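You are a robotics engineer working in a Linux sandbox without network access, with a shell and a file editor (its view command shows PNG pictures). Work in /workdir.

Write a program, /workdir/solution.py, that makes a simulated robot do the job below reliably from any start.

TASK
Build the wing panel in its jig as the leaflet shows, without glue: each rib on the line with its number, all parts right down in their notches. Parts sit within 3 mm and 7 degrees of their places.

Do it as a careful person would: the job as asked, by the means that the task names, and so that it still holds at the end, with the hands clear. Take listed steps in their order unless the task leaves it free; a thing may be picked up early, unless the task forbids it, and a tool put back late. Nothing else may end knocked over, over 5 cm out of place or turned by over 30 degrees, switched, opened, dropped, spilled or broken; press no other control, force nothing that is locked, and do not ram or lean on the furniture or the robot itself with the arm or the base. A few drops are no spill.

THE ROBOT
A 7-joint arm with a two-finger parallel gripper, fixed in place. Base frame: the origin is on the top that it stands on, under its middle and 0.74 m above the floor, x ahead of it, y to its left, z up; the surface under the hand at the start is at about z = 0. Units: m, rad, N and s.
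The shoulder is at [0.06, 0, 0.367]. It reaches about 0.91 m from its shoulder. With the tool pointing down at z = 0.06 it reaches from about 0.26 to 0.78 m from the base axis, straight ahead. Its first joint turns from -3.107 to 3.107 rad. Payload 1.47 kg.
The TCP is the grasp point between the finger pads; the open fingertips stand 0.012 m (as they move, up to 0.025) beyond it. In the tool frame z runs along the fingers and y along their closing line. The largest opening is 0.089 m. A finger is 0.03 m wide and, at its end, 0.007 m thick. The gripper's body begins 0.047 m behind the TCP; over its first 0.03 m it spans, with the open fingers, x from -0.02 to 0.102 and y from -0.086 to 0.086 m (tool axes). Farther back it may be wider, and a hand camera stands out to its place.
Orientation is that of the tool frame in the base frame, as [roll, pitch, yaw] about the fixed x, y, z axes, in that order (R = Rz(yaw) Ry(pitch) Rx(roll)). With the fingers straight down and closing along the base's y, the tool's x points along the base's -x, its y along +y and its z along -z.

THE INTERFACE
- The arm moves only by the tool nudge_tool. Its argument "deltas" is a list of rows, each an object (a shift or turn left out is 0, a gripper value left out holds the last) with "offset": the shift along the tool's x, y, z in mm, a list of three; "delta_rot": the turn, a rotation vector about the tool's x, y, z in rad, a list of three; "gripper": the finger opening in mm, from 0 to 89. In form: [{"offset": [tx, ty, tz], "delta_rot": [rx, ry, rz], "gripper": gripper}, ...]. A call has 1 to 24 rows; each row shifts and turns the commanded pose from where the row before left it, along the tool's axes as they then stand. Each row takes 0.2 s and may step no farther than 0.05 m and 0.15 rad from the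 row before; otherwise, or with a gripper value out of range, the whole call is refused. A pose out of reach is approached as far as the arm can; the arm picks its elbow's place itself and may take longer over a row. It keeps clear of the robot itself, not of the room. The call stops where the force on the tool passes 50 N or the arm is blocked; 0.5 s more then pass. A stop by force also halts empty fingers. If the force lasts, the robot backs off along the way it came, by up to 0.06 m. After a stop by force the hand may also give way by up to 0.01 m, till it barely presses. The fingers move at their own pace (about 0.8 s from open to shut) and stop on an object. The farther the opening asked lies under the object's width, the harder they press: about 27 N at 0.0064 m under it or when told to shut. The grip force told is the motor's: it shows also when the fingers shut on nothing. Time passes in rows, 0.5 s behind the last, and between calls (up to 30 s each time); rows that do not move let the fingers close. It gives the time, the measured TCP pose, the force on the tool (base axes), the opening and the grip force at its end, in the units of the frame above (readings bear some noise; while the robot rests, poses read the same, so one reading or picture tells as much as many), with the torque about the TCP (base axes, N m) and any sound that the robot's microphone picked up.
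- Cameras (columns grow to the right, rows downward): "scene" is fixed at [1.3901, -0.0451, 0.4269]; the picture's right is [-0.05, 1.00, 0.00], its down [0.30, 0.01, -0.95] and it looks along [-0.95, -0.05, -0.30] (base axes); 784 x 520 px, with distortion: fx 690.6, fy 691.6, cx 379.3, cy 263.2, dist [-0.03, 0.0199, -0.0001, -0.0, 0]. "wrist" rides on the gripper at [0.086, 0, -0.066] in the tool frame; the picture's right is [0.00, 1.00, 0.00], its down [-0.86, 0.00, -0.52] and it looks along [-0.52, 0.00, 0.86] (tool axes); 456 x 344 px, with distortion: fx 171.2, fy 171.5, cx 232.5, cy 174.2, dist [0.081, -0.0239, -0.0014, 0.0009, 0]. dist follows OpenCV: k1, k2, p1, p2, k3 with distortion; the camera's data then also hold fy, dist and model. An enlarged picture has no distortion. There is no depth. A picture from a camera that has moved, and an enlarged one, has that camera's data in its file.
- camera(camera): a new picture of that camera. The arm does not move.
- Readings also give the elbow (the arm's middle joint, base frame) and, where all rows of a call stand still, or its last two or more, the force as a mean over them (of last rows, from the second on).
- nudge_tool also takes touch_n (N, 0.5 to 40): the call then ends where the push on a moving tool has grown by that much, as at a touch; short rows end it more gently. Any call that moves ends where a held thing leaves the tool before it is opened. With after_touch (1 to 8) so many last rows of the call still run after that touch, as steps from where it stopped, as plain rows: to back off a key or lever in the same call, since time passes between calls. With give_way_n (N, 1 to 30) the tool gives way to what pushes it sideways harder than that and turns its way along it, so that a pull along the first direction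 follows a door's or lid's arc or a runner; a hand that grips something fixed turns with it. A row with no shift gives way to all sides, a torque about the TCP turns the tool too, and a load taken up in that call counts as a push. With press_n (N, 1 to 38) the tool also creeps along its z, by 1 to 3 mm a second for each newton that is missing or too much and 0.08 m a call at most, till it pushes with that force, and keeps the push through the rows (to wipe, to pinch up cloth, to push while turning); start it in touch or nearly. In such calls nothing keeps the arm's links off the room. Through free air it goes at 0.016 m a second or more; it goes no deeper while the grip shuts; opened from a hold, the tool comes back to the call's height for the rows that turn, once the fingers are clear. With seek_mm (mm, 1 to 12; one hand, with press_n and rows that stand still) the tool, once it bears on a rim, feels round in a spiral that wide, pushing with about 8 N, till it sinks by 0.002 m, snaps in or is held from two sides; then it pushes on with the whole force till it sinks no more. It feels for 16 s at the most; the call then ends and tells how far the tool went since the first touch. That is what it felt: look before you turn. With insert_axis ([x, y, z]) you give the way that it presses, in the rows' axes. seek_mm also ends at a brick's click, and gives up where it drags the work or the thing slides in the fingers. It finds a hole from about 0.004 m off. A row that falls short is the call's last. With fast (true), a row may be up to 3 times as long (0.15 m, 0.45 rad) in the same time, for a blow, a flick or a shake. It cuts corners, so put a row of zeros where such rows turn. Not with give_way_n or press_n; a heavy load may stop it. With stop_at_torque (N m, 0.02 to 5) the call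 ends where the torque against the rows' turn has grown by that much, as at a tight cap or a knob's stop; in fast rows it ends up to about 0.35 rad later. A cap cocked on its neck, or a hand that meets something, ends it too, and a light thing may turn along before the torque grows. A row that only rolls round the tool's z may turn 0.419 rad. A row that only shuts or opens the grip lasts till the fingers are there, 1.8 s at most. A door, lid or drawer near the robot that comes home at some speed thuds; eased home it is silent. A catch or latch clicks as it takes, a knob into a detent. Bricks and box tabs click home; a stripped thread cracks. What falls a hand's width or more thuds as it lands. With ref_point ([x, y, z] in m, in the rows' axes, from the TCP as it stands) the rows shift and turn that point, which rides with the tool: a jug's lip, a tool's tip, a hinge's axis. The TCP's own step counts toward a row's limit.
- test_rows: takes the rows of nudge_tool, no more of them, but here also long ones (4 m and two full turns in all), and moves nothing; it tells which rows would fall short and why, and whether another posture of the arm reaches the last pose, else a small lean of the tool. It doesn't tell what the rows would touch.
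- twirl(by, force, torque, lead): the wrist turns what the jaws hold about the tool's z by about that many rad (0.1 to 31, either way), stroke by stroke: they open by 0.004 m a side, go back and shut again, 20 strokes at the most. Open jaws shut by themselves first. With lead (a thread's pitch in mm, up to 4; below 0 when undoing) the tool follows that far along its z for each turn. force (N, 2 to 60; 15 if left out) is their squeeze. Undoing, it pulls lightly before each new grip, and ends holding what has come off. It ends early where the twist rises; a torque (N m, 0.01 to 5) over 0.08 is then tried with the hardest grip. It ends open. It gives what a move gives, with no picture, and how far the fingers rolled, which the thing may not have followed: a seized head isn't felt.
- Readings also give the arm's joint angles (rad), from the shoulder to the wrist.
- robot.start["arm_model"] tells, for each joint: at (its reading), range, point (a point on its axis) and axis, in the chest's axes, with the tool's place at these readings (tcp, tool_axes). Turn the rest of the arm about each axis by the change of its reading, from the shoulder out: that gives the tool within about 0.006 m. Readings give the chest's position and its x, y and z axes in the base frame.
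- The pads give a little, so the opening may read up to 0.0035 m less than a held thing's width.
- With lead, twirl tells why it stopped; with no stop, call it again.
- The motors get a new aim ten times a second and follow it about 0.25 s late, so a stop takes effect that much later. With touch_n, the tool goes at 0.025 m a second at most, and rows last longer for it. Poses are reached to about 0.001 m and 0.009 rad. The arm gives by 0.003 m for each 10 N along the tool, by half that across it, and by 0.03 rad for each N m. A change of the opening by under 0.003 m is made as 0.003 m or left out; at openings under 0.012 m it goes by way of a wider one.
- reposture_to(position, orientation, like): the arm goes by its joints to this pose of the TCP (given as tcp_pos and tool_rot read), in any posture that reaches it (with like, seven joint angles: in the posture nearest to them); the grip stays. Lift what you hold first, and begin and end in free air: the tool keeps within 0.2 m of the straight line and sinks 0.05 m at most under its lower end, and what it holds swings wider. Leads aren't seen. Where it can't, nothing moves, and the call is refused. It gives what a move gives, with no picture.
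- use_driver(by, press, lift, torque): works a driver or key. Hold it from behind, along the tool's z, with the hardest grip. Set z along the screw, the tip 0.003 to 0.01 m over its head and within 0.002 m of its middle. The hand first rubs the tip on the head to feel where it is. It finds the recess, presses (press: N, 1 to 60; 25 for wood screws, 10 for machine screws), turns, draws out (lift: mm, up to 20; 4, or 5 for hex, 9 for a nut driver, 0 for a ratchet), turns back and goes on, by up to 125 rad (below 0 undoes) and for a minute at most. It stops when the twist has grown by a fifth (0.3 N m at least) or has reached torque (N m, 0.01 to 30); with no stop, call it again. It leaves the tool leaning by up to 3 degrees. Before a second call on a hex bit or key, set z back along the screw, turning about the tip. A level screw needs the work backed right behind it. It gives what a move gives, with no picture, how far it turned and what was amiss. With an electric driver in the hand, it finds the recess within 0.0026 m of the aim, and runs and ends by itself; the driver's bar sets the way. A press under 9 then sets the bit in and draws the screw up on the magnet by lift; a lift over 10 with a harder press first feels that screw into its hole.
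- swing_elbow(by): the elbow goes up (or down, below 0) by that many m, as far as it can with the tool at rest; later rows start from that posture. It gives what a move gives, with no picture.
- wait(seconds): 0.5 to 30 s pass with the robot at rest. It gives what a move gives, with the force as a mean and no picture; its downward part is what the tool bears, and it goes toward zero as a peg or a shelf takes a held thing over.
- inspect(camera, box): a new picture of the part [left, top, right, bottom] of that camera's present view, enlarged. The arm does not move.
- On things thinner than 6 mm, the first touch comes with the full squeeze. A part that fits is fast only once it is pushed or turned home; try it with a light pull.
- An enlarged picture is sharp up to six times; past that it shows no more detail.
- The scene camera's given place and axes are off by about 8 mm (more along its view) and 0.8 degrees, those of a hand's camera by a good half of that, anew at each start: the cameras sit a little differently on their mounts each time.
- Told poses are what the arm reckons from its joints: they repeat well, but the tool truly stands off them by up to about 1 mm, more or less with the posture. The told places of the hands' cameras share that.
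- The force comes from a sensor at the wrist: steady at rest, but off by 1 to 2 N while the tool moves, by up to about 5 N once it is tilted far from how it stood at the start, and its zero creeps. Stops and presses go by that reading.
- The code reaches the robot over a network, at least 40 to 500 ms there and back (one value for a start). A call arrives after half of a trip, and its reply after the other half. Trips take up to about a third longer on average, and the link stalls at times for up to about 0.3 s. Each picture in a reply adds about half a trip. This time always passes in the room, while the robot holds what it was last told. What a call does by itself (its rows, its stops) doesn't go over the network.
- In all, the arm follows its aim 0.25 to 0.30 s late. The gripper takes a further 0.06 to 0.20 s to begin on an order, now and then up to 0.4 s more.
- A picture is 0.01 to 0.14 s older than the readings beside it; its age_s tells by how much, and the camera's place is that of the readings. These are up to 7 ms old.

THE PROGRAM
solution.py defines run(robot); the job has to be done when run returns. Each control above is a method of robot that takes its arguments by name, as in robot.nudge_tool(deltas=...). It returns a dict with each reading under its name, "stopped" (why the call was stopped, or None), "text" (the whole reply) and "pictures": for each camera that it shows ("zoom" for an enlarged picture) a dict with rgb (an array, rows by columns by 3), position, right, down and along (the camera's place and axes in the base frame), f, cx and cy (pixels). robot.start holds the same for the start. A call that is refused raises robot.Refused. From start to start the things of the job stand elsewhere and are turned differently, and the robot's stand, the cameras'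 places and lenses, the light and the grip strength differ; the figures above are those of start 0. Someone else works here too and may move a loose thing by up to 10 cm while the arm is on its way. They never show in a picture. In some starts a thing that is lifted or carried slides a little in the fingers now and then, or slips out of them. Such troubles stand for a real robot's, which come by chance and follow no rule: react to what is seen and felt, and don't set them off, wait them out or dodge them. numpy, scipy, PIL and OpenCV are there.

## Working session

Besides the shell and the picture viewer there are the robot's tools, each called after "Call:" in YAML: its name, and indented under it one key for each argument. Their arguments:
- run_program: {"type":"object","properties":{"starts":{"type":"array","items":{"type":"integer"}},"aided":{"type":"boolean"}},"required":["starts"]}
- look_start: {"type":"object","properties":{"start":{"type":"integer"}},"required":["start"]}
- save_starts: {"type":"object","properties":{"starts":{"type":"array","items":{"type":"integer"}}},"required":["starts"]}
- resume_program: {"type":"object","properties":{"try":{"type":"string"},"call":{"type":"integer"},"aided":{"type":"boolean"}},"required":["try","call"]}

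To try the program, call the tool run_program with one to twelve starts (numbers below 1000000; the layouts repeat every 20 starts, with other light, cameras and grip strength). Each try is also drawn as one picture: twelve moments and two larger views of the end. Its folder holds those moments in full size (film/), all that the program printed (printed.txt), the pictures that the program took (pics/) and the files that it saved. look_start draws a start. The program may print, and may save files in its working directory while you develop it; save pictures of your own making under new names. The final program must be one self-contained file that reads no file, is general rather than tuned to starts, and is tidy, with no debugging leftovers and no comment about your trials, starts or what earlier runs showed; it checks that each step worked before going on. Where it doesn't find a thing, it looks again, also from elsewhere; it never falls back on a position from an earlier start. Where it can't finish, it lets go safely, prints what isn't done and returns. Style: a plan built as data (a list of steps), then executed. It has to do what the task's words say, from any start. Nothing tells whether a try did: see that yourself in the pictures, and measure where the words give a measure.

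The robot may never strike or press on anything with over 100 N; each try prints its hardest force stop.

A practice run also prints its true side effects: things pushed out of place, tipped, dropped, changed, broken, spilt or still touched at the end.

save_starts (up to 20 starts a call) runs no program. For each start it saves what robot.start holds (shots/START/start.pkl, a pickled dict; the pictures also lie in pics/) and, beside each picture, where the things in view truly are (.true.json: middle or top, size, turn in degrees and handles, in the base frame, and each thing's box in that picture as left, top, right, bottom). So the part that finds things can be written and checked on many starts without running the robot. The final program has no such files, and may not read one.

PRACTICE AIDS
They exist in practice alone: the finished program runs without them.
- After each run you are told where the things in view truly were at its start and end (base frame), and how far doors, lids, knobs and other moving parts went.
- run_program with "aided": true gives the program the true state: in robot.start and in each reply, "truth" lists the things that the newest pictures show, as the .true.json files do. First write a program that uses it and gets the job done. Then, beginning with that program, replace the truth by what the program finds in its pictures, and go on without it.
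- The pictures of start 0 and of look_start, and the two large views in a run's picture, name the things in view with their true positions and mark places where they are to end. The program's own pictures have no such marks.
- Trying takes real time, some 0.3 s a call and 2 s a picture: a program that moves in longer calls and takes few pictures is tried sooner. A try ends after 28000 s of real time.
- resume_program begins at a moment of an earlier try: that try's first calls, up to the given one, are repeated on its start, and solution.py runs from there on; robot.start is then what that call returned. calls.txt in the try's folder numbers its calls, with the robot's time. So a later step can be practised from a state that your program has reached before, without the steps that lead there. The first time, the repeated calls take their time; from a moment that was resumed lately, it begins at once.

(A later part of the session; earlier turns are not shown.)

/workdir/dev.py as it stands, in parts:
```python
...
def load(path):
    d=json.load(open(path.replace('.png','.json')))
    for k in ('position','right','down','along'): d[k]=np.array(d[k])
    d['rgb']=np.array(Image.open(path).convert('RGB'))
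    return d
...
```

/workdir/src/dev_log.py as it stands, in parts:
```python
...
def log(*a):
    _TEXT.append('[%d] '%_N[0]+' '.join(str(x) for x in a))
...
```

```bash
cd /workdir && cat src/b_vision.py src/d_cal.py src/e_find.py src/dev_log.py off.py
```

```text
# ---------------------------------------------------------------- pictures

class Camera:
    """One of the robot's cameras, with what has been learnt about it."""

    def __init__(self, name, picture):
        self.name = name
        self.lens = picture
        self.mount = np.eye(4)      # from its told pose to its true one
        self.gains = np.ones(3)     # make the plan's paper grey

    def box_round(self, told, points):
        """The part of the view that holds these points, from that told pose."""
        local = carry(inverse(told @ self.mount), points)
        ahead = local[:, :2] / np.maximum(local[:, 2:], 0.01)
        square = np.minimum(np.sum(ahead ** 2, 1, keepdims=True), 3)
        k1, k2 = self.lens.get('dist', (0, 0))[:2]
        pixels = (ahead * (1 + k1 * square + k2 * square ** 2) * self.lens['f']
                  + (self.lens['cx'], self.lens['cy']))
        size = np.array(self.lens['rgb'].shape[1::-1])
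        low, high = np.clip(pixels.min(0), 0, size), np.clip(pixels.max(0), 0, size)
        half = size * np.clip(np.max((high - low) / size), 1 / 6, 1) / 2
        middle = np.clip((low + high) / 2, half, size - half)
        return [int(round(value)) for value in (*(middle - half), *(middle + half))]


def told_pose(picture):
    pose = frame(picture['position'])
    axes = np.column_stack([picture[name] for name in ('right', 'down', 'along')])
    pose[:3, :3] = Rotation.from_matrix(axes).as_matrix()
    return pose


def likeness(rgb, colour):
    """How much each white-balanced pixel looks like wood, red or blue, from 0 to 1."""
    red, green, blue = np.moveaxis(rgb / (rgb.sum(-1, keepdims=True) + 20), -1, 0)
    if colour == 'wood':
        value = (np.minimum(red - blue, 2.5 * (green - blue) - 0.3 * (red - green)) - 0.025) / 0.06
    elif colour == 'red':
        value = (red - green - np.abs(green - blue) * 1.5 - 0.05) / 0.1
    else:
        value = (blue - red - 0.012) / 0.05
    return np.clip(value, 0, 1)


class Shot:
    """An undistorted picture, with the gripper as it stood then."""

    def __init__(self, camera, picture, tool, opening):
        self.camera = camera
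        self.told = told_pose(picture)
        self.f = picture['f']
        self.centre = np.array([picture['cx'], picture['cy']])
        self.raw = np.asarray(picture['rgb'], np.float32)
        self.size = np.array(self.raw.shape[1::-1])
        self.gripper = (hand(opening), tool)

    @property
    def pose(self):
        return self.told @ self.camera.mount

    @property
    def rgb(self):
        return self.raw * self.camera.gains.astype(np.float32)

    def project(self, points):
        """Pixels of the points, and their depths."""
        local = carry(inverse(self.pose), points)
        depth = np.maximum(local[..., 2], 1e-3)
        return local[..., :2] / depth[..., None] * self.f + self.centre, depth

    def on_level(self, pixels, height):
        """Where the rays of these pixels meet the level at that height."""
        rays = np.c_[(pixels - self.centre) / self.f, np.ones(len(pixels))] @ self.pose[:3, :3].T
        return self.pose[:3, 3] + rays * ((height - self.pose[2, 3]) / rays[:, 2:])

    def within(self, pixels, margin=0):
        return np.all((pixels >= margin) & (pixels <= self.size - 1 - margin), axis=-1)

    def mask(self, shape, pose):
        """The pixels that the shape covers."""
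        mask = np.zeros(self.size[::-1], np.uint8)
        for corners in shape.solids:
            pixels = np.clip(self.project(carry(pose, corners))[0], -20000, 20000)
            outline = cv2.convexHull((pixels * 16).round().astype(np.int32))
            cv2.fillConvexPoly(mask, outline, 1, shift=4)
        return mask > 0


def sample(image, pixels):
    return cv2.remap(image, pixels.astype(np.float32), None, cv2.INTER_LINEAR)


class Edges:
    """Where a shot shows the edges of a shape that is thought to be at a pose.

    Each edge point that is found gives a plane through the camera in which
    that point of the shape has to lie.
    """

    def __init__(self, shot, shape, pose, reach, others=()):
        self.shot = shot
        eye = carry(inverse(pose), shot.pose[:3, 3])
        sight = unit(eye - shape.points)
        facing = np.einsum('nfi,ni->nf', shape.normals, sight)
        outline = facing.prod(1) <= 0
        crease = (facing.min(1) > 0.15) & (np.prod(shape.normals, 1).sum(1) < 0.5)
        fine = reach <= 1.5 * MM and shape.colour == 'wood'
        pixels, depth = shot.project(carry(pose, shape.points))
        chosen = np.flatnonzero((outline | (crease & fine)) & shot.within(pixels, 4)
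                                & (np.abs(np.sum(sight * shape.tangents, 1)) < 0.94))
        outward = unit(shape.normals[chosen].sum(1))
        beside = carry(pose, shape.points[chosen] + 0.1 * MM * outward)
        beyond = beside - 0.15 * sight[chosen] @ pose[:3, :3].T
        hidden, backed = np.zeros((2, len(chosen)), bool)
        for other, place in [(shape, pose), shot.gripper, *others]:
            back = inverse(place)
            hidden |= other.cuts(carry(back, beside), carry(back, shot.pose[None, :3, 3]))
            if other.colour == shape.colour:
                backed |= other.cuts(carry(back, beside), carry(back, beyond))
        clear = outline[chosen] & ~backed
        keep = ~hidden & (clear | fine)
        chosen, clear, outward = chosen[keep], clear[keep], outward[keep]

        points, pixels = shape.points[chosen], pixels[chosen]
        along = unit(shot.project(carry(pose, points + MM * shape.tangents[chosen]))[0] - pixels)
        across = along[:, ::-1] * (1, -1)
        out = shot.project(carry(pose, points + 0.1 * MM * outward))[0] - pixels
        across *= np.where(np.sum(out * across, 1) < 0, -1, 1)[:, None]
        pixel_size = depth[chosen] / shot.f
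        shift, found = self.trace(shape.colour, pixels, along, across, clear,
                                  reach / pixel_size + 1)

        met = found & (np.abs(shift) < 0.3 * MM / pixel_size + 0.8)
        self.expected = np.array([clear.sum(), (~clear).sum()])
        self.met = np.array([met[clear].sum(), met[~clear].sum()])
        seen = (pixels + shift[:, None] * across - shot.centre) / shot.f
        self.planes = unit(np.c_[across, -np.sum(across * seen, 1)])[found]
        self.points = points[found]
        self.noise = 0.15 * MM + 0.4 * pixel_size[found] + 0.2 * reach
        self.worth = min(1, 12 / max(found.sum(), 1))      # neighbouring points err alike

    def trace(self, colour, pixels, along, across, clear, reach):
        """Searches across each edge; gives the shift in pixels and whether it was found."""
        if not len(pixels):
            return np.zeros(0), np.zeros(0, bool)
        span = int(min(reach.max(), 60)) + 4
        shifts = np.arange(-span, span + 1)
        tracks = pixels[:, None] + shifts[:, None] * across[:, None]
        rgb = self.shot.rgb
        colours = np.mean([sample(rgb, tracks + side * along[:, None]) for side in (-1, 0, 1)], 0)
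        slope = np.linalg.norm(ndimage.gaussian_filter1d(colours, 0.7, axis=1, order=1), axis=2)
        contrast = slope / (np.linalg.norm(colours, axis=2) + 40)
        like = likeness(colours, colour)
        inside = np.maximum(np.roll(like, 1, 1), np.roll(like, 2, 1))
        outside = np.minimum(np.roll(like, -2, 1), np.roll(like, -3, 1))
        peak = (slope >= np.roll(slope, 1, 1)) & (slope > np.roll(slope, -1, 1))
        merit = np.where(clear[:, None], (inside - outside > 0.4) * np.sqrt(contrast),
                         (inside > 0.5) * (contrast > 0.03) * contrast)
        merit *= peak * (np.abs(shifts) <= np.minimum(reach, span - 4)[:, None])
        merit *= self.shot.within(tracks, 3) * np.exp(-(shifts / reach[:, None]) ** 2)
        rows, best = np.arange(len(pixels)), merit.argmax(1)
        before, top, after = (slope[rows, (best + i) % len(shifts)] for i in (-1, 0, 1))
        fraction = (after - before) / np.maximum(2 * (2 * top - before - after), 1e-6)
        return shifts[best] + np.clip(fraction, -0.5, 0.5), merit[rows, best] > 0


def adjust(pose, prior, spread, edges, camera=None, rounds=4):
    """The pose that best explains the edges, given a prior pose and its spread.

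    With a camera, its mount is improved as well. Every shot may be off by a
    little on its own, as the arm's told pose is.
    """
    shots = list(dict.fromkeys(found.shot for found in edges))
    slack = np.zeros((len(shots), 6))
    mount_spread = np.array([0.015] * 6 if camera else [1e-7] * 6)
    stiffness = np.r_[spread, mount_spread, ([0.3 * MM] * 3 + [0.001] * 3) * len(shots)] ** -2.0
    for remaining in range(rounds, 0, -1):
        mount = step_between(np.eye(4), camera.mount) if camera else np.zeros(6)
        matrix = np.diag(stiffness)
        pull = -stiffness * np.r_[-step_between(pose, prior), mount, slack.ravel()]
        for found in edges:
            index = shots.index(found.shot)
            to_camera = inverse(stepped(found.shot.pose, slack[index])) @ pose
            seen = carry(to_camera, found.points)
            misses = np.sum(seen * found.planes, 1)
            normals = found.planes @ to_camera[:3, :3]
            by_camera = -np.c_[found.planes, np.cross(seen, found.planes)]
            slopes = np.c_[normals, np.cross(found.points, normals),
                           by_camera * (found.shot.camera is camera), by_camera]
            weights = found.worth / (found.noise ** 2 + (misses / max(remaining - 3, 1) ** 2) ** 2)
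            columns = np.r_[:12, 12 + 6 * index:18 + 6 * index]
            matrix[np.ix_(columns, columns)] += slopes.T @ (slopes * weights[:, None])
            pull[columns] -= slopes.T @ (misses * weights)
        change = np.linalg.solve(matrix, pull)
        pose = stepped(pose, change[:6])
        slack += change[12:].reshape(-1, 6)
        if camera:
            camera.mount = stepped(camera.mount, change[6:12])
    return pose


def fit(shots, shapes, pose, spread, reaches, others=()):
    """Moves shapes that share a pose onto their edges in the shots, from coarse to fine."""
    prior = pose
    for reach in reaches:
        edges = [Edges(shot, shape, pose, reach * MM, others) for shot in shots for shape in shapes]
        pose = adjust(pose, prior, spread, edges)
    return pose, [Edges(shot, shape, pose, MM, others) for shot in shots for shape in shapes]


def agreement(edges, inner=0.0):
    """The share of the outline that was seen where it should be; edges against the shape's
    own colour count by the given weight."""
    met, expected = (sum(getattr(found, name) @ (1, inner) for found in edges)
                     for name in ('met', 'expected'))
    return met / max(expected, 20)


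def best_shift(shot, shape, pose, reach):
    """The pose shifted across the view to where the shape's colour matches best."""
    depth = shot.project(pose[:3, 3])[1]
    span = int(reach * shot.f / depth)
    drawn = cv2.GaussianBlur(shot.mask(shape, pose).astype(np.float32), (0, 0), span / 15)
    like = np.pad(likeness(shot.rgb, shape.colour), span)
    shift = np.array(cv2.minMaxLoc(cv2.matchTemplate(like, drawn, cv2.TM_CCORR))[3]) - span
    return frame(shot.pose[:3, :2] @ shift * depth / shot.f) @ pose


def spot_jig(shot):
    """The jig's rough pose from the pattern of its red blocks, or None."""
    red = (likeness(shot.rgb, 'red') > 0.5).astype(np.uint8)
    _, _, stats, middles = cv2.connectedComponentsWithStats(red)
    area = stats[1:, cv2.CC_STAT_AREA] * (shot.pose[2, 3] / shot.f / MM) ** 2
    spots = shot.on_level(middles[1:][(area > 12) & (area < 400)][:80], PLAN_HEIGHT + 4 * MM)
    spots = spots[:, 0] + 1j * spots[:, 1]
    blocks = np.array([complex(*corners.mean(0)[:2]) for corners in BLOCKS.solids])
    most, pose = 10, None
    for a, b in itertools.combinations(blocks, 2):
        if abs(b - a) < 0.24:
            continue
        turns = (spots[None] - spots[:, None]) / (b - a)
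        for i, j in np.argwhere(np.abs(np.abs(turns) - 1) < 0.07):
            places = spots[i] + (blocks - a) * turns[i, j]
            misses = np.abs(places[:, None] - spots).min(1)
            votes = np.sum(np.clip(1.5 - misses / (5 * MM), 0, 1))
            if votes > most:
                origin = spots[i] - a * turns[i, j]
                most = votes
                pose = frame((origin.real, origin.imag, PLAN_HEIGHT), (0, 0, np.angle(turns[i, j])))
    return pose


# ---------------------------------------------------------------- calibration

JIG_MARKS = (BLOCKS, LINES)


def balance_white(shot, jig):
    """Sets the camera's gains so that the plan's paper is grey."""
    grid = box(np.linspace(-150, 150, 30), np.linspace(-30, 90, 12), (0,))
    pixels = shot.project(carry(jig, np.array(grid) * MM))[0]
    paper = np.median(sample(shot.raw, pixels[None, shot.within(pixels)])[0], axis=0)
    shot.camera.gains = paper.mean() / paper


def calibrate(shots, jig, jig_spread):
    """Finds the mount of the shots' camera from the marks on the jig; gives the jig's pose
    and how well its blocks agree with the shots."""
    camera, prior, edges = shots[0].camera, jig, []
    for shot in shots:
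        seen = best_shift(shot, BLOCKS, jig, 0.035)
        seen = fit([shot], [BLOCKS], seen, [0.01] * 3 + [0.015] * 3, (7, 5, 3))[0]
        edges += fit([shot], JIG_MARKS, seen, [0.005] * 3 + [0.01] * 3, (3, 2, 1))[1]
        jig = adjust(jig, prior, jig_spread, edges, camera, rounds=10)
    for reach in (2, 1, 1):
        edges = [Edges(shot, shape, jig, reach * MM) for shot in shots for shape in JIG_MARKS]
        jig = adjust(jig, prior, jig_spread, edges, camera)
    return jig, agreement(edges[::2])


# ---------------------------------------------------------------- finding parts

LOOSE = np.array([0.01, 0.01, 0.01, 0.05, 0.05, 0.1])     # spread of a pose that is barely known
STRIP_LEVEL = 0.018


def unexplained(shot, known):
    """The shot's likeness to wood, less a half; zero where known things are in the picture."""
    covered = np.any([shot.mask(*thing) for thing in (shot.gripper, *known)], axis=0)
    return np.where(covered, 0, likeness(shot.rgb, 'wood') - 0.5)


def strips(shot, known):
    """The two ends of each straight strip of wood that the known things do not explain."""
    wood = ndimage.binary_opening(unexplained(shot, known) > 0, np.ones((2, 2)))
    offsets = np.arange(-350, 351) * MM
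    level = np.dstack([*np.meshgrid(shot.pose[0, 3] + offsets, shot.pose[1, 3] + offsets),
                       np.full((len(offsets),) * 2, STRIP_LEVEL)])
    wood = sample(wood.astype(np.float32), shot.project(level)[0]) > 0.5
    patches, count = ndimage.label(cv2.dilate(wood.astype(np.uint8), np.ones((11, 11))))
    headings = np.radians(np.arange(0, 180, 0.5))
    sideways = np.array([-np.sin(headings), np.cos(headings), 0 * headings])
    found = []
    for patch in range(1, count + 1):
        points = level[wood & (patches == patch)]
        for _ in range(12):
            if not 200 < len(points) < 40000:
                break
            points_mean = points.mean(0)
            bins = ((points[::3] - points_mean) @ sideways / MM + 1000).astype(int)
            votes = ndimage.gaussian_filter1d(
                np.array([np.bincount(column, minlength=2000) for column in bins.T], float), 4)
            turn, offset = np.unravel_index(votes.argmax(), votes.shape)
            aside = np.abs((points - points_mean) @ sideways[:, turn] - (offset - 999.5) * MM)
            band, points = points[aside < 13 * MM], points[aside > 15 * MM]
            axis = np.cross(sideways[:, turn], (0, 0, 1))
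            band = band[np.argsort(band @ axis)]
            run = max(np.split(band, np.flatnonzero(np.diff(band @ axis) > 22 * MM) + 1), key=len)
            ends = run.mean(0) + np.outer((run[[0, -1]] - run.mean(0)) @ axis, axis)
            if np.linalg.norm(ends[1] - ends[0]) > 0.07:
                found.append(ends)
    return found


def wholly_seen(shot, ends):
    """Whether the shot shows a little more than the strip at both of its ends."""
    beyond = ends + 6 * MM * unit(ends - ends[::-1])
    pixels = shot.project(beyond)[0]
    return (shot.within(pixels).all()
            and not sample(shot.mask(*shot.gripper).astype(np.float32), pixels[None]).any())


def guesses(shot, ends, parts):
    """For each way in which one of the parts could lie along the strip: the part, and poses
    at several heights that all look like the strip in the shot."""
    span = ends[1] - ends[0]
    pixel = shot.project(ends.mean(0)[None])[0]
    for part in parts:
        if abs(part.length - np.linalg.norm(span)) > 0.12 * part.length:
            continue
        ways = itertools.product((0, np.pi), np.arange(4) * np.pi / 2)
        for turn, roll in [(0, 0)] if part.is_spar else ways:
            turned = (frame(turn=(0, 0, np.arctan2(span[1], span[0]) + turn))
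                      @ frame(turn=(roll, 0, 0)) @ frame(-part.middle))
            half_height = carry(turned, part.shape.corners)[:, 2].max()
            yield part, [frame(shot.on_level(pixel, floor + half_height)[0]) @ turned
                         for floor in np.arange(0, 0.031, 0.006)]


def best_match(shots, options, known):
    """Fits the likeliest options (part, poses) to the shots; gives the best part, its pose
    and how well it agrees."""
    evidence = [unexplained(shot, known) for shot in shots]

    def wood_covered(option):
        return sum(wood[shot.mask(option[0].shape, option[1])].sum()
                   for shot, wood in zip(shots, evidence))

    likely = [max(((part, pose) for pose in poses), key=wood_covered) for part, poses in options]
    fitted = []
    for part, pose in sorted(likely, key=wood_covered)[-16:]:
        pose, edges = fit(shots, [part.shape], pose, LOOSE, (6, 4, 2.5, 1.5, 1), known)
        fitted.append((part, pose, agreement(edges), agreement(edges, inner=1)))
    most = max([1, *map(wood_covered, fitted)])

    def merit(option):
        return wood_covered(option) / most + option[3] + 0.02 * option[1][2, 2]

    for o in sorted(fitted, key=merit)[::-1][:3]:
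        log('      ', o[0].name, round(wood_covered(o)), np.round(o[2:], 3), np.round(o[1][2, :3], 2), round(np.degrees(heading_of(o[1]))))
    return max(fitted, key=merit, default=(None, None, 0))[:3]


def one_of_each(parts):
    return list({id(part.shape): part for part in reversed(parts)}.values())


def upright_if_square(part, pose):
    """A spar is the same on each of its four sides: takes the lowest as its underside."""
    if not part.is_spar:
        return pose
    rolls = (pose @ frame(part.middle, (roll, 0, 0)) @ frame(-part.middle)
             for roll in np.arange(4) * np.pi / 2)
    return max(rolls, key=lambda rolled: rolled[2, 2])


# ---- development only
import pickle, time
_SHOTS=[];_ELB=[];_TEXT=[];_ROBOT=[None];_N=[0]
def log(*a):
    _TEXT.append('[%d] '%_N[0]+' '.join(str(x) for x in a))
_shoot=Arm.shoot
def shoot(self,camera,points=None):
    s=_shoot(self,camera,points)
    _SHOTS.append((_N[0],camera.name,dict(position=s.told[:3,3],right=s.told[:3,0],down=s.told[:3,1],along=s.told[:3,2],f=s.f,cx=s.centre[0],cy=s.centre[1]),self.at,self.opening))
    return s
Arm.shoot=shoot
class _Robot:
    def __init__(s,r): s.r=r;s.start=r.start
    def __getattr__(s,n):
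        def call(**k):
            _N[0]+=1
            rep=getattr(s.r,n)(**k)
            extra=[l for l in str(rep.get('text','')).split('\n') if 'sound' in l.lower() or 'hear' in l.lower()]
            if 'elbow' in rep: _ELB.append((_N[0],*rep['tcp_pos'],*rep['elbow'],*rep['joint angles'],*rep['wrist_force'],rep['opening'],rep['time_s']))
            if rep.get('stopped') or extra: log('    ~',n,rep.get('stopped'),extra)
            return rep
        return call
_run=run
_B=[]
_init=Builder.__init__
def _new(self,robot): _init(self,robot);_B.append(self)
Builder.__init__=_new
def run(robot):
    np.set_printoptions(suppress=True,linewidth=200)
    try: _run(_Robot(robot))
    except Exception as e:
        import traceback;log(traceback.format_exc());print('EXC',repr(e))
    finally:
        b=_B[0]
        open('log.txt','w').write('\n'.join(_TEXT)+'\n')
        pickle.dump(dict(shots=_SHOTS,elb=_ELB,jig=b.bench.jig,cams={c.name:(c.mount,c.gains,{k:v for k,v in c.lens.items()}) for c in (b.arm.wrist,b.arm.scene)},parts={p.name:p.pose for p in b.parts}),open('log.pkl','wb'))
import pickle,json,glob,time,importlib,sys,os
os.system('cat src/a_geom.py src/b_vision.py src/c_arm.py '+' '.join(sorted(glob.glob('src/[d-z]_*.py')))+' > sol_dev.py')
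from sol_dev import *
from PIL import Image
def load_log(d):
    L,pics=pickle.load(open(d+'/log.pkl','rb'))
    cams={n:Camera(n,pics[n]) for n in ('wrist','scene')}
    S={}
    for tag,n,p,tool,o in L: S.setdefault(tag,[]).append(Shot(cams[n],p,tool,o))
    return cams,S
def truth(n):
    d=json.load(open(f'shots/{n%20}/pics/000_scene.true.json'));return d if isinstance(d,list) else d['things']
def draw(shot,items=(),edges=(),k=2):
    im=cv2.resize(np.clip(shot.raw,0,255).astype(np.uint8),None,fx=k,fy=k,interpolation=cv2.INTER_CUBIC)
    for shape,pose in items:
        for q in shot.project(carry(pose,shape.points))[0]:
            if shot.within(q): cv2.circle(im,tuple(int(v) for v in (q+.5)*k),0,(0,255,255),-1)
    for e,pose in edges:
        if e.shot is not shot: continue
        X=carry(inverse(shot.pose)@pose,e.points);m=np.sum(X*e.planes,1);Y=X-m[:,None]*e.planes
        for q,mm in zip(Y[:,:2]/Y[:,2:]*shot.f+shot.centre,m):
            cv2.circle(im,tuple(int(v) for v in (q+.5)*k),1,(0,255,0) if abs(mm)<.0005 else (255,0,255),-1)
    return im
def sheet(ims,out,cols=3):
    h=max(i.shape[0] for i in ims);w=max(i.shape[1] for i in ims)
    M=np.zeros((h*((len(ims)+cols-1)//cols),w*cols,3),np.uint8)
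    for k,i in enumerate(ims): M[k//cols*h:k//cols*h+i.shape[0],k%cols*w:k%cols*w+i.shape[1]]=i if i.ndim==3 else i[...,None]
    Image.fromarray(M).save(out)
def load_run(d):
    L=pickle.load(open(d+'/log.pkl','rb'));cams={}
    for n,(m,g,lens) in L['cams'].items():
        cams[n]=Camera(n,lens);cams[n].mount=m;cams[n].gains=g
    S={}
    for (k,n,p,tool,o),f in zip(L['shots'],sorted(glob.glob(d+'/pics/*_zoom.png'),key=lambda f:int(os.path.basename(f).split('_')[0]))):
        if os.path.exists(f): S[k]=Shot(cams[n],dict(p,rgb=np.array(Image.open(f).convert('RGB'))),tool,o)
    return L,S
def log(*a): print(*a)
import sol_dev; sol_dev.log=log
```

```bash
cd /workdir && ls runs | tail -8; cat runs/012_start3/log.txt; ls runs/012_start3 runs/012_start3/film; tail -12 runs/012_start3/calls.txt
```

```text
008_start4
009_start0
010_start0
011_start0
012_start14
012_start3
012_start4
012_start7
[20] jig [ 0.482  -0.1758  0.0122  0.0001 -0.0001  2.3549] 0.91 0.89
[20] leading edge
[20]   joints [-0.37, -0.07, -0.061, 2.164, 0.002, 1.051, -1.22]
[28]        leading edge 23426 [0.603 0.626] [ 0.   -1.   -0.02] 159
[28]        trailing edge 22109 [0.613 0.651] [ 0.    1.   -0.07] 159
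[28]        trailing edge 23368 [0.51  0.567] [-0.    1.   -0.02] -21
[28]   identify [ 0.431 -0.199  0.018] leading edge 0.6
[34]        trailing edge 24075 [0.936 0.954] [-0.    0.01  1.  ] 138
[34]        trailing edge 24000 [0.836 0.847] [ 0. -0. -1.] -42
[34]        leading edge 23512 [0.71  0.778] [-0.   -0.06 -1.  ] 138
[34]   identify [ 0.578 -0.135  0.018] trailing edge 0.94
[40]        lower spar 16224 [0.994 0.995] [-0.    0.01  1.  ] 138
[40]        leading edge 8029 [0.45  0.466] [ 0.   -0.16  0.99] -42
[40]        leading edge 7430 [0.457 0.515] [-0.   -0.99  0.15] 138
[40]   identify [ 0.602 -0.107  0.018] lower spar 0.99
[46]        top spar 16314 [0.997 0.997] [-0.    0.01  1.  ] 138
[46]        leading edge 8143 [0.446 0.469] [-0.   -0.15  0.99] -42
[46]        leading edge 7631 [0.455 0.508] [ 0.   -0.99  0.14] 138
[46]   identify [ 0.626 -0.081  0.018] top spar 1.0
[52]        rib 3 4055 [0.925 0.941] [ 0. -0.  1.] 50
[52]        rib 4 3986 [0.874 0.895] [-0. -0.  1.] 50
[52]        rib 5 3918 [0.869 0.894] [-0.01 -0.    1.  ] 50
[52]   identify [ 0.696 -0.416  0.018] rib 3 0.93
[56]        rib 1 3617 [0.966 0.961] [ 0.   -0.01  1.  ] 50
[56]        rib 2 3566 [0.919 0.925] [-0.   -0.01  1.  ] 50
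[56]        rib 2 3213 [0.78  0.742] [ 0.03  0.01 -1.  ] 50
[56]   identify [ 0.666 -0.399  0.018] rib 1 0.97
[56]        rib 6 2829 [0.93  0.943] [0. 0. 1.] 50
[56]        rib 7 2784 [0.876 0.91 ] [-0.01  0.    1.  ] 50
[56]        rib 5 2744 [0.852 0.885] [0.01 0.   1.  ] 50
[56]   identify [ 0.649 -0.366  0.018] rib 6 0.93
[56]        rib 4 3021 [0.938 0.935] [-0.  0.  1.] 50
[56]        rib 5 2963 [0.891 0.899] [-0.01  0.    1.  ] 50
[56]        rib 4 2719 [0.73  0.706] [ 0.06 -0.   -1.  ] 50
[56]   identify [ 0.619 -0.348  0.018] rib 4 0.94
[62]        rib 2 4151 [0.969 0.964] [-0.  0.  1.] 49
[62]        rib 2 3579 [0.693 0.669] [ 0.03 -0.01 -1.  ] 49
[62]        rib 2 3450 [0.7   0.601] [ 0.   -0.01  1.  ] -131
[62]   identify [0.349 0.056 0.018] rib 2 0.97
[62]        rib 7 3197 [0.922 0.916] [-0.  0.  1.] 49
[62]        rib 8 3121 [0.863 0.869] [-0.01 -0.    1.  ] 49
[62]        rib 7 2908 [0.62  0.554] [-0.07 -0.    1.  ] -131
[62]   identify [0.385 0.045 0.018] rib 7 0.92
[62]        rib 8 4137 [0.937 0.953] [0. 0. 1.] 49
[62]        rib 8 3629 [0.515 0.497] [-0.05 -0.02  1.  ] -130
[62]        rib 8 3418 [0.531 0.543] [ 0.01 -0.01 -1.  ] 50
[62]   identify [0.335 0.092 0.018] rib 8 0.94
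[62]        rib 5 5776 [0.931 0.949] [0. 0. 1.] 49
[62]        rib 5 4584 [0.508 0.533] [ 0.   -0.01 -1.  ] 51
[62]        rib 5 4829 [0.36  0.377] [-0.01 -0.03  1.  ] -129
[62]   identify [0.303 0.108 0.018] rib 5 0.93
[76]        leading edge 25101 [0.951 0.956] [ 0.   -0.01  1.  ] -21
[76]        leading edge 21670 [0.682 0.806] [-0.   -0.01 -1.  ] 159
[76]        leading edge 22379 [0.769 0.75 ] [ 0.   -0.99 -0.17] -21
[76]   identify [ 0.426 -0.198  0.018] leading edge 0.95
[76]   misfit 379.9
[76]   grasp [0. 0. 0. 0.]
[78]   hover 0.93 [ 0.  -0.   0.   0.   0.3 -2.2]
[80]   shut 0.0128 [ 0.3  0.2 -0.4  1.8 -0.4 -2.4] [-0.2 -0.1  0.1]
[81]   up 0.0128 [ 0.  -0.2 -0.1]
[86]   in hand [np.float64(0.77), np.float64(0.92)] [-1.  -0.7 -0.2  1.   3.4 -4.4]
[87]   over [-0.4 -0.4 -0.5  1.6  2.3  0.9]
[88]     ~ nudge_tool stopped in row 4: the force on the tool changed by as much as was asked; the commanded pose now lies on the row's line, as far along as the tool got []
[88]   JAM [-0.  -0.3 -4.3  1.6 -1.7  0.9] [-1.   0.3  1. ]
[88] TROUBLE the leading edge met something on its way down
runs/012_start3:
calls.txt
film
film.png
log.pkl
log.txt
pics
printed.txt
solution.py

runs/012_start3/film:
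00_0s.png
01_11s.png
02_17s.png
03_29s.png
04_42s.png
05_53s.png
06_60s.png
07_76s.png
08_93s.png
09_106s.png
10_112s.png
11_125s.png
77 105.8 s nudge_tool
78 106.0 s inspect
79 108.4 s nudge_tool
80 110.1 s nudge_tool
81 111.8 s nudge_tool
82 114.0 s nudge_tool
83 119.3 s nudge_tool
84 120.8 s nudge_tool
85 120.9 s inspect
86 121.2 s inspect
87 122.5 s nudge_tool
88 124.5 s nudge_tool
```

```bash
cd /workdir && grep -v "^\[[0-9]*\]        " runs/012_start4/log.txt | sed -n '14,200p' | cut -c1-220
```

```text
[62]   identify [0.299 0.1   0.018] rib 8 0.93
[62]   identify [0.267 0.113 0.018] rib 5 0.92
[62]   misfit 369.1
[62]   grasp [0.    3.142 0.    0.   ]
[64]   hover 0.97 [ 0.   0.1  0.   0.  -0.2  0.8]
[66]   shut 0.0132 [ 0.5 -0.3 -0.6 -3.1  4.2  1.9] [ 0.2 -0.3  0.6]
[67]   up 0.0132 [0.2 0.1 0.1]
[73]   in hand [np.float64(0.92), np.float64(0.83)] [-0.7 -0.6  0.4  0.5  2.9 -0. ]
[74]   over [ 0.4  0.4 -1.   3.5 -3.9  3.5]
[76]   seat [-0.1  0.8  0.5  3.5 -1.9  1.5] [-0.4  0.2  0.8]
[85]   refit leading edge [np.float64(0.76), np.float64(0.9), np.float64(0.91), np.float64(0.92), np.float64(0.86)] [ -0.6  -0.4   0.2 -29.6   0.9  -1.8]
[85]   misfit 1.0
[85] lower spar
[85]   joints [-0.408, 0.188, -0.079, 2.346, 0.028, 0.609, -1.292]
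[91]   refit lower spar [np.float64(0.99), np.float64(0.99), np.float64(1.0), np.float64(1.0)] [-0.1 -0.  -0.3  3.6 -1.  -0.5]
[91]   misfit 142.7
[91]   grasp [0.    3.142 0.    0.   ]
[93]   hover 1.0 [ 1.  -0.4  0.   0.  -0.3 -0.8]
[95]   shut 0.008 [ 0.1  0.2 -1.6  2.8 -0.2  1.2] [0.  0.  0.3]
[96]   up 0.008 [ 0.1 -0.1  0.2]
[99]   in hand [np.float64(0.93), np.float64(0.92)] [-0.3 -0.4  0.1 -0.3  2.7 -0.1]
[100]   over [-0.1  0.1 -1.5  1.5 -3.6  3.5]
[102]   seat [-0.2  0.5  0.   1.5 -1.6  0.5] [-0.4 -0.8  1. ]
[111]   refit lower spar [np.float64(0.96), np.float64(0.98), np.float64(0.99), np.float64(1.0), np.float64(0.86)] [-0.  -0.2 -0.1  3.   0.5 -0.4]
[111]   misfit 0.3
[111] trailing edge
[111]   joints [-0.426, 0.162, -0.155, 2.384, 0.047, 0.6, -1.401]
[117]   refit trailing edge [np.float64(0.94), np.float64(0.96), np.float64(0.95), np.float64(0.9)] [ 0.1  0.  -0.  -0.4  0.   0.1]
[117]   misfit 208.4
[117]   grasp [0.    3.142 0.    0.   ]
[119]   hover 0.97 [ 0.1 -0.2  0.   0.  -0.5 -0.6]
[121]   shut 0.0128 [-0.3  0.6 -1.2  2.5 -5.2  5.3] [0.1 0.  0.4]
[122]   up 0.0128 [-0.1 -0.2  0.2]
[125]   in hand [np.float64(0.96), np.float64(0.92)] [ 0.6 -0.6 -0.9  0.8  0.4  0.1]
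[126]   over [-0.1  1.  -1.6 -0.4 -3.5  1.8]
[128]   seat [ 0.3  0.6 -0.3  0.4  0.5  0.8] [ 0.1 -0.1  2.1]
[137]   refit trailing edge [np.float64(0.76), np.float64(0.94), np.float64(0.96), np.float64(0.9), np.float64(0.81)] [ 0.1 -0.   0.1 25.  -0.  -2.4]
[137]   misfit 0.7
[137] rib 1
[137]   joints [-0.469, 0.14, -0.297, 2.417, 0.077, 0.593, -1.611]
[141]   refit rib 1 [np.float64(0.94), np.float64(1.0)] [-0.2  0.3 -0.1  4.8  0.5  0.1]
[141]   misfit 140.6
[141]   grasp [0.  0.  0.3 0. ]
[143]   hover 1.0 [ 0.5 -0.1  0.   0.1  0.3  0.5]
[145]   shut 0.004 [-0.6 -0.5 -0.9  6.  -0.1 -0.3] [0.1 0.7 0. ]
[146]   up 0.004 [-0.4  0.6  0.2]
[149]   in hand [np.float64(0.98), np.float64(0.47)] [ 0.2 -0.3 -0.1  0.7 -4.6 -1.4]
[150]   over [ 0.1 -0.  -1.3 -1.7  2.1  5.9]
[152]   seat [-0.6 -0.2  0.3 -1.7  0.1  5.9] [0.  0.8 1.7]
[159]   refit rib 1 [np.float64(0.99), np.float64(0.95), np.float64(0.9)] [-0.4 -0.5 -0.1 -8.3 -1.7 -2.7]
[159]   misfit 0.7
[159] rib 2
[159]   joints [-0.483, 0.567, -0.136, 1.763, 0.105, 0.822, -1.454]
[163]   refit rib 2 [np.float64(0.94), np.float64(0.99)] [-0.2  0.1  0.1 -2.5 -0.6 -0.2]
[163]   misfit 413.8
[163]   grasp [ 0.    0.   -0.15  0.  ]
[165]   hover 1.0 [-0.3 -0.4 -0.  -0.2  0.1 -0.5]
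[167]   shut 0.004 [-0.2 -0.5 -1.6  2.  -2.7  0.3] [ 0.3 -0.4  0.4]
[168]   up 0.004 [ 0.4 -0.3  0.1]
[171]   in hand [np.float64(0.94), np.float64(0.74)] [ 0.2  0.1  0.4  0.  -4.1 -1.8]
[172]   over [-1.1 -0.8 -1.3 -3.4 -2.3  3.3]
[174]   seat [-0.9 -0.6  0.7 -1.4  0.7  3.3] [0.2 0.5 3.3]
[181]   refit rib 2 [np.float64(0.93), np.float64(0.88), np.float64(0.86)] [-1.2  0.3 -0.2 -5.9 -1.3 -4.8]
[181]   misfit 1.5
[181] rib 3
[181]   joints [-0.665, 0.447, 0.082, 1.958, -0.049, 0.742, -1.335]
[185]   refit rib 3 [np.float64(0.92), np.float64(0.96)] [-0.  -0.1 -0.5  2.6  1.8 -2.3]
[185]   misfit 258.3
[185]   grasp [ 0.    0.    0.3  -0.14]
[187]   hover 0.95 [0.6 0.2 0.  0.1 0.1 1.1]
[189]   shut 0.004 [-1.6 -1.1 -0.7  1.3 -3.8 -2.2] [0.4 0.4 0. ]
[190]   up 0.004 [0.1 1.3 0. ]
[193]   in hand [np.float64(1.0), np.float64(0.24)] [  0.4  -0.4   1.3   1.1 -21.5  -1.4]
[194]   over [-0.4 -0.9 -1.2  4.4 -0.6  3.1]
[196]   seat [-0.7 -0.8 -1.2  2.4  9.4  3.1] [1.4 1.9 3.5]
[203]   refit rib 3 [np.float64(0.92), np.float64(0.87), np.float64(0.76)] [-1.   0.3 -0.5 -3.9 -1.5 -3.1]
[203]   misfit 1.4
[203] rib 4
[203]   joints [-0.81, 0.342, 0.244, 2.131, -0.131, 0.682, -1.257]
[207]   refit rib 4 [np.float64(0.92), np.float64(1.0)] [-0.6 -0.4  0.5  1.8 -3.2 -0.1]
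[207]   misfit 198.7
[207]   grasp [0. 0. 0. 0.]
[209]   hover 1.0 [ 0.5 -0.1 -0.   0.1  0.1  0.3]
[211]   shut 0.004 [-0.9 -1.  -1.4  2.9 -0.6  4.8] [ 0.2 -0.2  0.4]
[212]   up 0.004 [ 0.2 -0.2 -0.1]
[215]   in hand [np.float64(0.96), np.float64(0.16)] [  1.    0.1   1.9  -0.7 -23.2  -1.9]
[216]   over [-0.4 -1.  -1.5  1.4  2.8  3.3]
[218]   seat [-0.5 -0.6 -2.   3.3 11.8  1.3] [-0.5  0.9  5.1]
[226]   refit rib 4 [np.float64(0.93), np.float64(0.87), np.float64(0.91)] [-0.9  0.5 -0.3 -0.  -0.7 -3.3]
[226]   misfit 1.3
[226] rib 5
[226]   joints [-0.742, 0.236, 0.19, 2.285, -0.072, 0.63, -1.279]
[230]   refit rib 5 [np.float64(0.93), np.float64(0.95)] [-0.1  0.2  0.4  1.8 -0.1 -2.5]
[230]   misfit 353.6
[230]   grasp [0. 0. 0. 0.]
[231]     ~ nudge_tool stopped in row 4: the arm was blocked (arm near the robot's body); the commanded pose is now the measured one []
[231] TROUBLE stopped in row 4: the arm was blocked (arm near the robot's body); the commanded pose is now the measured one
[232] rib 5
[232]   joints [-0.019, -0.517, 0.635, 3.0, 0.518, 0.644, -0.791]
[238]   refit rib 5 [np.float64(0.93), np.float64(0.96)] [ 0.1  0.2 -0.6 -1.6  3.9  0.8]
[238]   misfit 353.8
[238]   grasp [0. 0. 0. 0.]
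[240]   hover 1.0 [-0.3  0.   0.   0.1  0.2 -1.4]
[242]   shut 0.004 [ 2.1  0.6 -0.9 -1.5  1.6 -0.6] [ 0.2 -0.1  0.3]
[243]   up 0.004 [0.2 0.  0.1]
[246]   in hand [np.float64(0.98), np.float64(0.52)] [-0.2  0.1  0.4  0.5 -4.8 -1.7]
[247]   over [ 1.4  0.3  0.1  1.3  1.3 -2.7]
[249]   seat [ 1.  -0.1  0.3  1.3 -1.7 -1.7] [-0.9 -0.1  2.9]
[256]   refit rib 5 [np.float64(0.93), np.float64(0.92), np.float64(0.97)] [ 0.9 -0.2 -0.1  0.7 -0.7 -0.3]
[256]   misfit 0.9
[256] rib 6
[256]   joints [-0.572, 0.113, 0.047, 2.452, 0.002, 0.569, -1.314]
[260]   refit rib 6 [np.float64(0.93), np.float64(1.0)] [ -0.4   0.5   0.4   1.6  -0.5 -13. ]
[260]   misfit 316.2
[260]   grasp [0. 0. 0. 0.]
[262]   hover 1.0 [ 0.4  0.1 -0.  -0.   0.1  0.2]
[264]   shut 0.004 [ 0.4 -0.4 -0.7  2.2  2.8 -0.1] [0.2 0.  0.4]
[265]   up 0.004 [0.1 0.  0.2]
[268]   in hand [np.float64(0.96), np.float64(0.5)] [ 0.2 -0.1 -0.6  0.6  0.7 -1.9]
[269]   over [ 1.  -0.5 -0.9  0.3  4.1  3.3]
[270]     ~ nudge_tool stopped in row 6: the force on the tool changed by as much as was asked; the commanded pose now lies on the row's line, as far along as the tool got []
[270]   JAM [ 0.4 -0.1 -5.3 -1.9  7.1  5.3] [ 0.2 -0.3  0.6]
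[270] TROUBLE the rib 6 met something on its way down
```

```bash
cd /workdir && grep -h -E "in hand|seat|misfit|TROUBLE|~" runs/012_start7/log.txt runs/012_start14/log.txt | sed 's/np.float64//g' | awk '!/misfit [0-9][0-9][0-9]/' | cut -c1-160
```

```text
[84]   in hand [(1.0), (0.98)] [ 0.5 -0.  -1.2 -0.2 -2.1  1. ]
[87]   seat [ 0.7 -0.  -2.5 -1.6  8.4  0.2] [-4.3  2.  10.1]
[96]   misfit 0.8
[110]   in hand [(1.0), (0.99)] [ 0.4 -0.2 -0.3  0.2 -2.6  0.9]
[113]   seat [ 0.6 -0.3 -0.2 -1.6  3.6  0.2] [-0.4 -0.2  1.7]
[122]   misfit 0.6
[136]   in hand [(0.95), (0.81)] [ 0.4 -0.1 -0.6  0.2 -1.5 -0. ]
[139]   seat [ 0.4  0.2 -0.7  0.4  2.5  0.5] [-0.5  0.8  2.6]
[148]   misfit 0.7
[161]   in hand [(0.84), (0.74)] [ 0.6 -0.1  0.1  0.2 -3.7  0.2]
[164]   seat [-0.8  1.  -0.3  4.6 -2.3 -2.8] [-1.5  0.4  4.3]
[171]   misfit 0.7
[183]   in hand [(0.89), (0.73)] [ 0.1  0.6 -0.1 -1.5 -1.3  0.3]
[186]   seat [-0.6  0.4 -0.4  4.  -0.1  1.9] [-1.5  0.8  4.4]
[193]   misfit 0.8
[207]   in hand [(0.86), (0.82)] [ 0.3 -0.2 -1.1  0.5 -4.8  0.6]
[210]   seat [ 0.2  0.5 -0.6 -6.   1.5  3.3] [-1.5  1.   5.8]
[217]   misfit 0.9
[229]   in hand [(0.89), (0.84)] [ 0.1  0.6 -0.1 -1.4 -2.3  0.4]
[232]   seat [-0.2  1.  -0.9 -3.4  2.1  3. ] [-0.9  1.2  4.8]
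[239]   misfit 0.9
[251]   in hand [(0.93), (0.66)] [ 0.1  0.7  0.2 -1.5 -1.3  0.3]
[254]   seat [-0.6  1.3 -0.2 -3.2 -0.5  1.9] [-1.5  1.   5.9]
[261]   misfit 0.9
[273]   in hand [(0.97), (0.83)] [-0.3  0.3 -0.5 -0.8 -0.6 -0.7]
[276]   seat [ 0.2 -0.  -0.2 -3.5 -0.6  3. ] [-1.7  0.7  5.9]
[283]   misfit 0.7
[295]   in hand [(0.93), (0.96)] [ 0.2  0.8  0.1 -1.5 -0.7  0.6]
[298]   seat [ 0.5  0.4 -0.1 -0.4 -0.5  6.9] [-1.5  0.5  6.6]
[305]   misfit 1.0
[319]   in hand [(0.89), (0.97)] [ 0.   0.7 -4.5 -1.6 56.  -0. ]
[322]   seat [ 0.1  0.8 -0.5  1.6 -1.  -2. ] [-1.8  0.8  7.6]
[329]   misfit 0.5
[345]   in hand [(0.92), (0.96)] [ 0.1 -0.  -1.2  0.2 -2.   0.5]
[348]   seat [ 0.4 -0.5 -1.  -3.6  1.3  3.2] [-1.   0.3  5.4]
[357]   misfit 1.0
[78]   in hand [(0.98), (0.99)] [ 0.1  0.1  0.   0.1  1.8 -0.6]
[81]   seat [-0.3 -0.8 -0.   1.5  3.   0.9] [ 0.1 -1.2  5.1]
[90]   misfit 0.8
[106]   in hand [(0.89), (0.99)] [ 0.   0.   0.6 -0.3  0.  -0.5]
[109]   seat [ 0.9 -0.1  0.6 -0.7  0.7 -3.1] [1.6 1.1 4.1]
[118]   misfit 1.2
[134]   in hand [(0.93), (0.98)] [ 0.6  0.3 -0.4 -0.3 -0.5 -2.3]
[137]   seat [-0.3 -1.  -0.1  1.5  2.   1.2] [0.2 0.3 6.5]
[146]   misfit 0.6
[160]   in hand [(0.96), (0.92)] [-0.3  0.3  0.2 -0.1 -0.2  0.6]
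[163]   seat [-0.7  1.3 -0.4 -3.9  1.  -1.2] [-0.6  0.3  2.6]
[170]   misfit 1.3
[184]   in hand [(0.92), (0.92)] [ 0.4  0.3 -0.2 -0.5  1.5  0.7]
[187]   seat [ 0.6  0.6 -0.4 -3.8  0.6 -1.2] [-1.3  0.6  5.3]
[194]   misfit 0.9
[206]   in hand [(0.94), (0.89)] [-0.4 -0.1 -0.  -0.9  2.   0.4]
[209]   seat [ 0.3  0.3 -0.1  1.5  1.5 -5.3] [-0.4  0.6  4.4]
[216]   misfit 0.8
[228]   in hand [(0.96), (0.9)] [ 0.1  0.2 -0.2 -0.9  1.3  1. ]
[231]   seat [ 1.   0.2 -0.4 -1.7  2.6  0.7] [-0.9  0.   4.5]
[238]   misfit 1.2
[250]   in hand [(0.94), (0.93)] [ 0.4  0.6  0.1 -0.6 -2.3  0.9]
[253]   seat [ 0.8  0.8  0.  -4.1  0.3 -3.2] [-0.3 -0.1  3.8]
[260]   misfit 1.2
[272]   in hand [(0.93), (0.99)] [-0.1  0.1 -0.2 -0.9 -0.4  1.1]
[275]   seat [ 0.2  1.3 -0.2 -4.7  1.3  2.7] [-1.2 -0.1  7. ]
[282]   misfit 1.2
[294]   in hand [(0.98), (0.99)] [ 0.2  0.2  0.2 -0.2  1.1 -0.2]
[297]   seat [ 0.1  0.8  0.  -1.3  1.1  2.7] [-1.  -0.3  7.7]
[304]   misfit 2.5
[304] TROUBLE the rib 7 does not sit right
[310]   misfit 2.0
[322]   in hand [(0.87), (0.98)] [ 0.5  0.3  0.4 -0.6  2.6  0.1]
[325]   seat [ 0.1  0.3 -0.  -6.5  3.1  2.5] [-0.5  0.2  7.1]
[332]   misfit 0.9
[346]   in hand [(0.95), (0.0)] [-0.3  0.2 -1.5 -0.1 -5.7 -0.5]
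[349]   seat [ 0.4 -1.1  0.9  0.3 -2.3  1.9] [0.  0.2 1.2]
[358]   misfit 1.5
```

```bash
cd /workdir && python3 -c "
import pickle,numpy as np
np.set_printoptions(suppress=True,linewidth=200,precision=3)
L=pickle.load(open('runs/012_start4/log.pkl','rb'))
for e in L['elb']:
    if 224<=e[0]<=244: print(np.array(e))
"; cat runs/012_start4/printed.txt; python3 -c "
import json
d=json.load(open('/workdir/shots/4/pics/000_scene.true.json'))
d=d if isinstance(d,list) else d['things']
for t in d: print(t)
" | cut -c1-250
```

```text
[224.      0.449  -0.238   0.16    0.154  -0.073   0.64   -0.742   0.236   0.19    2.285  -0.072   0.63   -1.279   0.     -0.2     0.3     0.018 291.   ]
[227.      0.322   0.027   0.161  -0.003   0.048   0.654  -0.318  -0.408   0.51    2.951   0.363   0.585  -0.932   0.3    -0.1     0.      0.018 294.5  ]
[229.      0.3     0.114   0.162  -0.022   0.042   0.65   -0.115  -0.436   0.672   2.937   0.482   0.611  -0.677   0.3    -0.1     0.3     0.018 296.5  ]
[231.      0.278   0.112   0.109   0.042   0.038   0.662  -0.113  -0.206   0.738   3.018   0.473   0.318  -0.752   0.5     0.5     1.1     0.018 298.4  ]
[232.      0.277   0.112   0.16   -0.047   0.033   0.643  -0.019  -0.517   0.635   3.      0.518   0.644  -0.791  -0.2     0.1     0.1     0.018 299.5  ]
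[233.      0.523  -0.135   0.219   0.158  -0.04    0.645  -0.504   0.188   0.23    2.145  -0.065   0.819  -1.018   0.2     0.      0.5     0.018 302.7  ]
[234.      0.523  -0.134   0.22    0.157  -0.04    0.645  -0.504   0.187   0.23    2.147  -0.063   0.817  -1.018   0.2     0.1     0.4     0.018 303.7  ]
[235.      0.321   0.028   0.16   -0.003   0.033   0.656  -0.204  -0.396   0.382   2.964   0.278   0.562  -0.867   0.4    -0.1     0.4     0.018 306.3  ]
[237.      0.298   0.114   0.16   -0.017   0.028   0.653  -0.007  -0.415   0.552   2.953   0.398   0.581  -0.613   0.1    -0.2     0.3     0.018 308.3  ]
[239.      0.267   0.113   0.076   0.116   0.021   0.659  -0.18    0.028   0.611   3.046  -0.204   0.077  -0.318   0.     -0.3     0.3     0.018 310.3  ]
[241.      0.268   0.113   0.035   0.188   0.07    0.626   0.641   0.346  -0.401   2.89   -1.1    -0.148   0.403   0.3     0.1     0.3     0.018 313.   ]
[242.      0.268   0.113   0.035   0.188   0.07    0.626   0.641   0.346  -0.403   2.892  -1.1    -0.148   0.401   0.2    -0.1     0.3     0.004 314.3  ]
[243.      0.267   0.113   0.074   0.12    0.018   0.658  -0.192   0.04    0.581   3.04   -0.337   0.073  -0.227   0.2     0.      0.1     0.004 316.4  ]
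[244.      0.451  -0.177   0.082   0.2    -0.071   0.62   -0.487   0.379   0.056   2.393  -0.047   0.37   -1.178   0.2     0.      0.5     0.004 319.9  ]
rib 5 stopped in row 4: the arm was blocked (arm near the robot's body); the commanded pose is now the measured one
rib 6 the rib 6 met something on its way down
{'name': 'leading edge', 'centre': [0.638, -0.041, 0.016], 'size': [0.322, 0.013, 0.014], 'yaw': -54.0, 'tilt': 3, 'foot_top_z': [0.001, 0.032], 'box': [283, 292, 349, 415]}
{'name': 'trailing edge', 'centre': [0.527, -0.086, 0.018], 'size': [0.327, 0.013, 0.011], 'yaw': 132.0, 'tilt': 0, 'foot_top_z': [0.012, 0.023], 'box': [351, 297, 471, 402]}
{'name': 'spruce spar', 'centre': [0.58, -0.037, 0.016], 'size': [0.322, 0.008, 0.008], 'yaw': 132.0, 'tilt': 0, 'foot_top_z': [0.012, 0.02], 'box': [307, 306, 411, 414]}
{'name': 'spruce spar', 'centre': [0.553, -0.062, 0.016], 'size': [0.322, 0.008, 0.008], 'yaw': 132.0, 'tilt': 0, 'foot_top_z': [0.012, 0.02], 'box': [330, 302, 440, 407]}
{'name': 'wing rib', 'centre': [0.648, -0.413, 0.019], 'size': [0.004, 0.155, 0.025], 'yaw': 134.0, 'tilt': 0, 'foot_top_z': [0.006, 0.031], 'box': [348, 254, 426, 273]}
{'name': 'wing rib', 'centre': [0.317, 0.065, 0.019], 'size': [0.004, 0.149, 0.025], 'yaw': 145.0, 'tilt': 0, 'foot_top_z': [0.006, 0.031], 'box': [502, 403, 600, 459]}
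{'name': 'wing rib', 'centre': [0.675, -0.434, 0.019], 'size': [0.004, 0.143, 0.025], 'yaw': 134.0, 'tilt': 0, 'foot_top_z': [0.006, 0.031], 'box': [340, 249, 411, 267]}
{'name': 'wing rib', 'centre': [0.606, -0.359, 0.019], 'size': [0.004, 0.137, 0.025], 'yaw': 134.0, 'tilt': 0, 'foot_top_z': [0.006, 0.031], 'box': [365, 265, 436, 284]}
{'name': 'wing rib', 'centre': [0.267, 0.112, 0.019], 'size': [0.004, 0.131, 0.025], 'yaw': 145.0, 'tilt': 0, 'foot_top_z': [0.006, 0.031], 'box': [557, 435, 645, 493]}
{'name': 'wing rib', 'centre': [0.634, -0.379, 0.019], 'size': [0.004, 0.125, 0.025], 'yaw': 134.0, 'tilt': 0, 'foot_top_z': [0.006, 0.031], 'box': [356, 260, 421, 278]}
{'name': 'wing rib', 'centre': [0.353, 0.058, 0.019], 'size': [0.004, 0.12, 0.025], 'yaw': 145.0, 'tilt': 0, 'foot_top_z': [0.006, 0.031], 'box': [478, 398, 558, 444]}
{'name': 'wing rib', 'centre': [0.299, 0.099, 0.019], 'size': [0.004, 0.114, 0.025], 'yaw': 145.0, 'tilt': 0, 'foot_top_z': [0.006, 0.031], 'box': [528, 426, 606, 476]}
{'name': 'rib holder', 'centre': [0.312, 0.088, 0.007], 'size': [0.124, 0.102, 0.013], 'yaw': 145.0, 'tilt': 0, 'foot_top_z': [0.0, 0.013], 'box': [478, 407, 639, 501]}
{'name': 'stick rest', 'centre': [0.567, -0.05, 0.006], 'size': [0.21, 0.128, 0.012], 'yaw': 132.0, 'tilt': 0, 'foot_top_z': [0.0, 0.012], 'box': [293, 319, 444, 407]}
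```

```bash
cd /workdir && ls -t t*.py && head -50 t5.py && echo ---- && head -40 t4.py
```

```text
t5.py
t4.py
t3.py
t2.py
t1.py
t.py
from off import *
np.set_printoptions(suppress=True,linewidth=200)
L,S=load_run('runs/010_start0');jig=L['jig']
P=kit();ks=list(S)
def near(k): 
    i=ks.index(k);return [S[ks[i-1]],S[k]]
for w in ((1000,1),(30,1),(30,2.2),(10,1)):
  WORTH[:]=w;print(w);o=[]
  for i,k in ((3,158),(4,181),(5,203),(6,226),(7,249),(8,271),(9,294)):
    known=[(RIM,jig)]+[(p.shape,jig@p.seat) for p in P[:i]]
    p=P[i];sh=near(k)
    pose,E=fit(sh,[p.shape],jig@p.seat,LOOSE,(5,3,1.5,1,1),known)
    o.append(np.r_[step_between(jig@p.seat,pose)*1e3,agreement(E)*100])
  print(np.round(o,1).T)
----
from off import *
import sol_dev
sol_dev.DEBUG=True
L,S=load_run('runs/009_start0');jig=L['jig']
parts=one_of_each(kit())
for a,b in ((39,37),(45,43),(21,27)):
    for st in strips(S[a],[(RIM,jig)]):
        if a==21 and np.linalg.norm(st[1]-st[0])<.3: continue
        print(a,np.round(st.mean(0),3),round(np.linalg.norm(st[1]-st[0]),4));t=time.time()
        best_match([S[a],S[b]],guesses(S[a],st,parts),[(RIM,jig)]);print('   t',round(time.time()-t,1))
```

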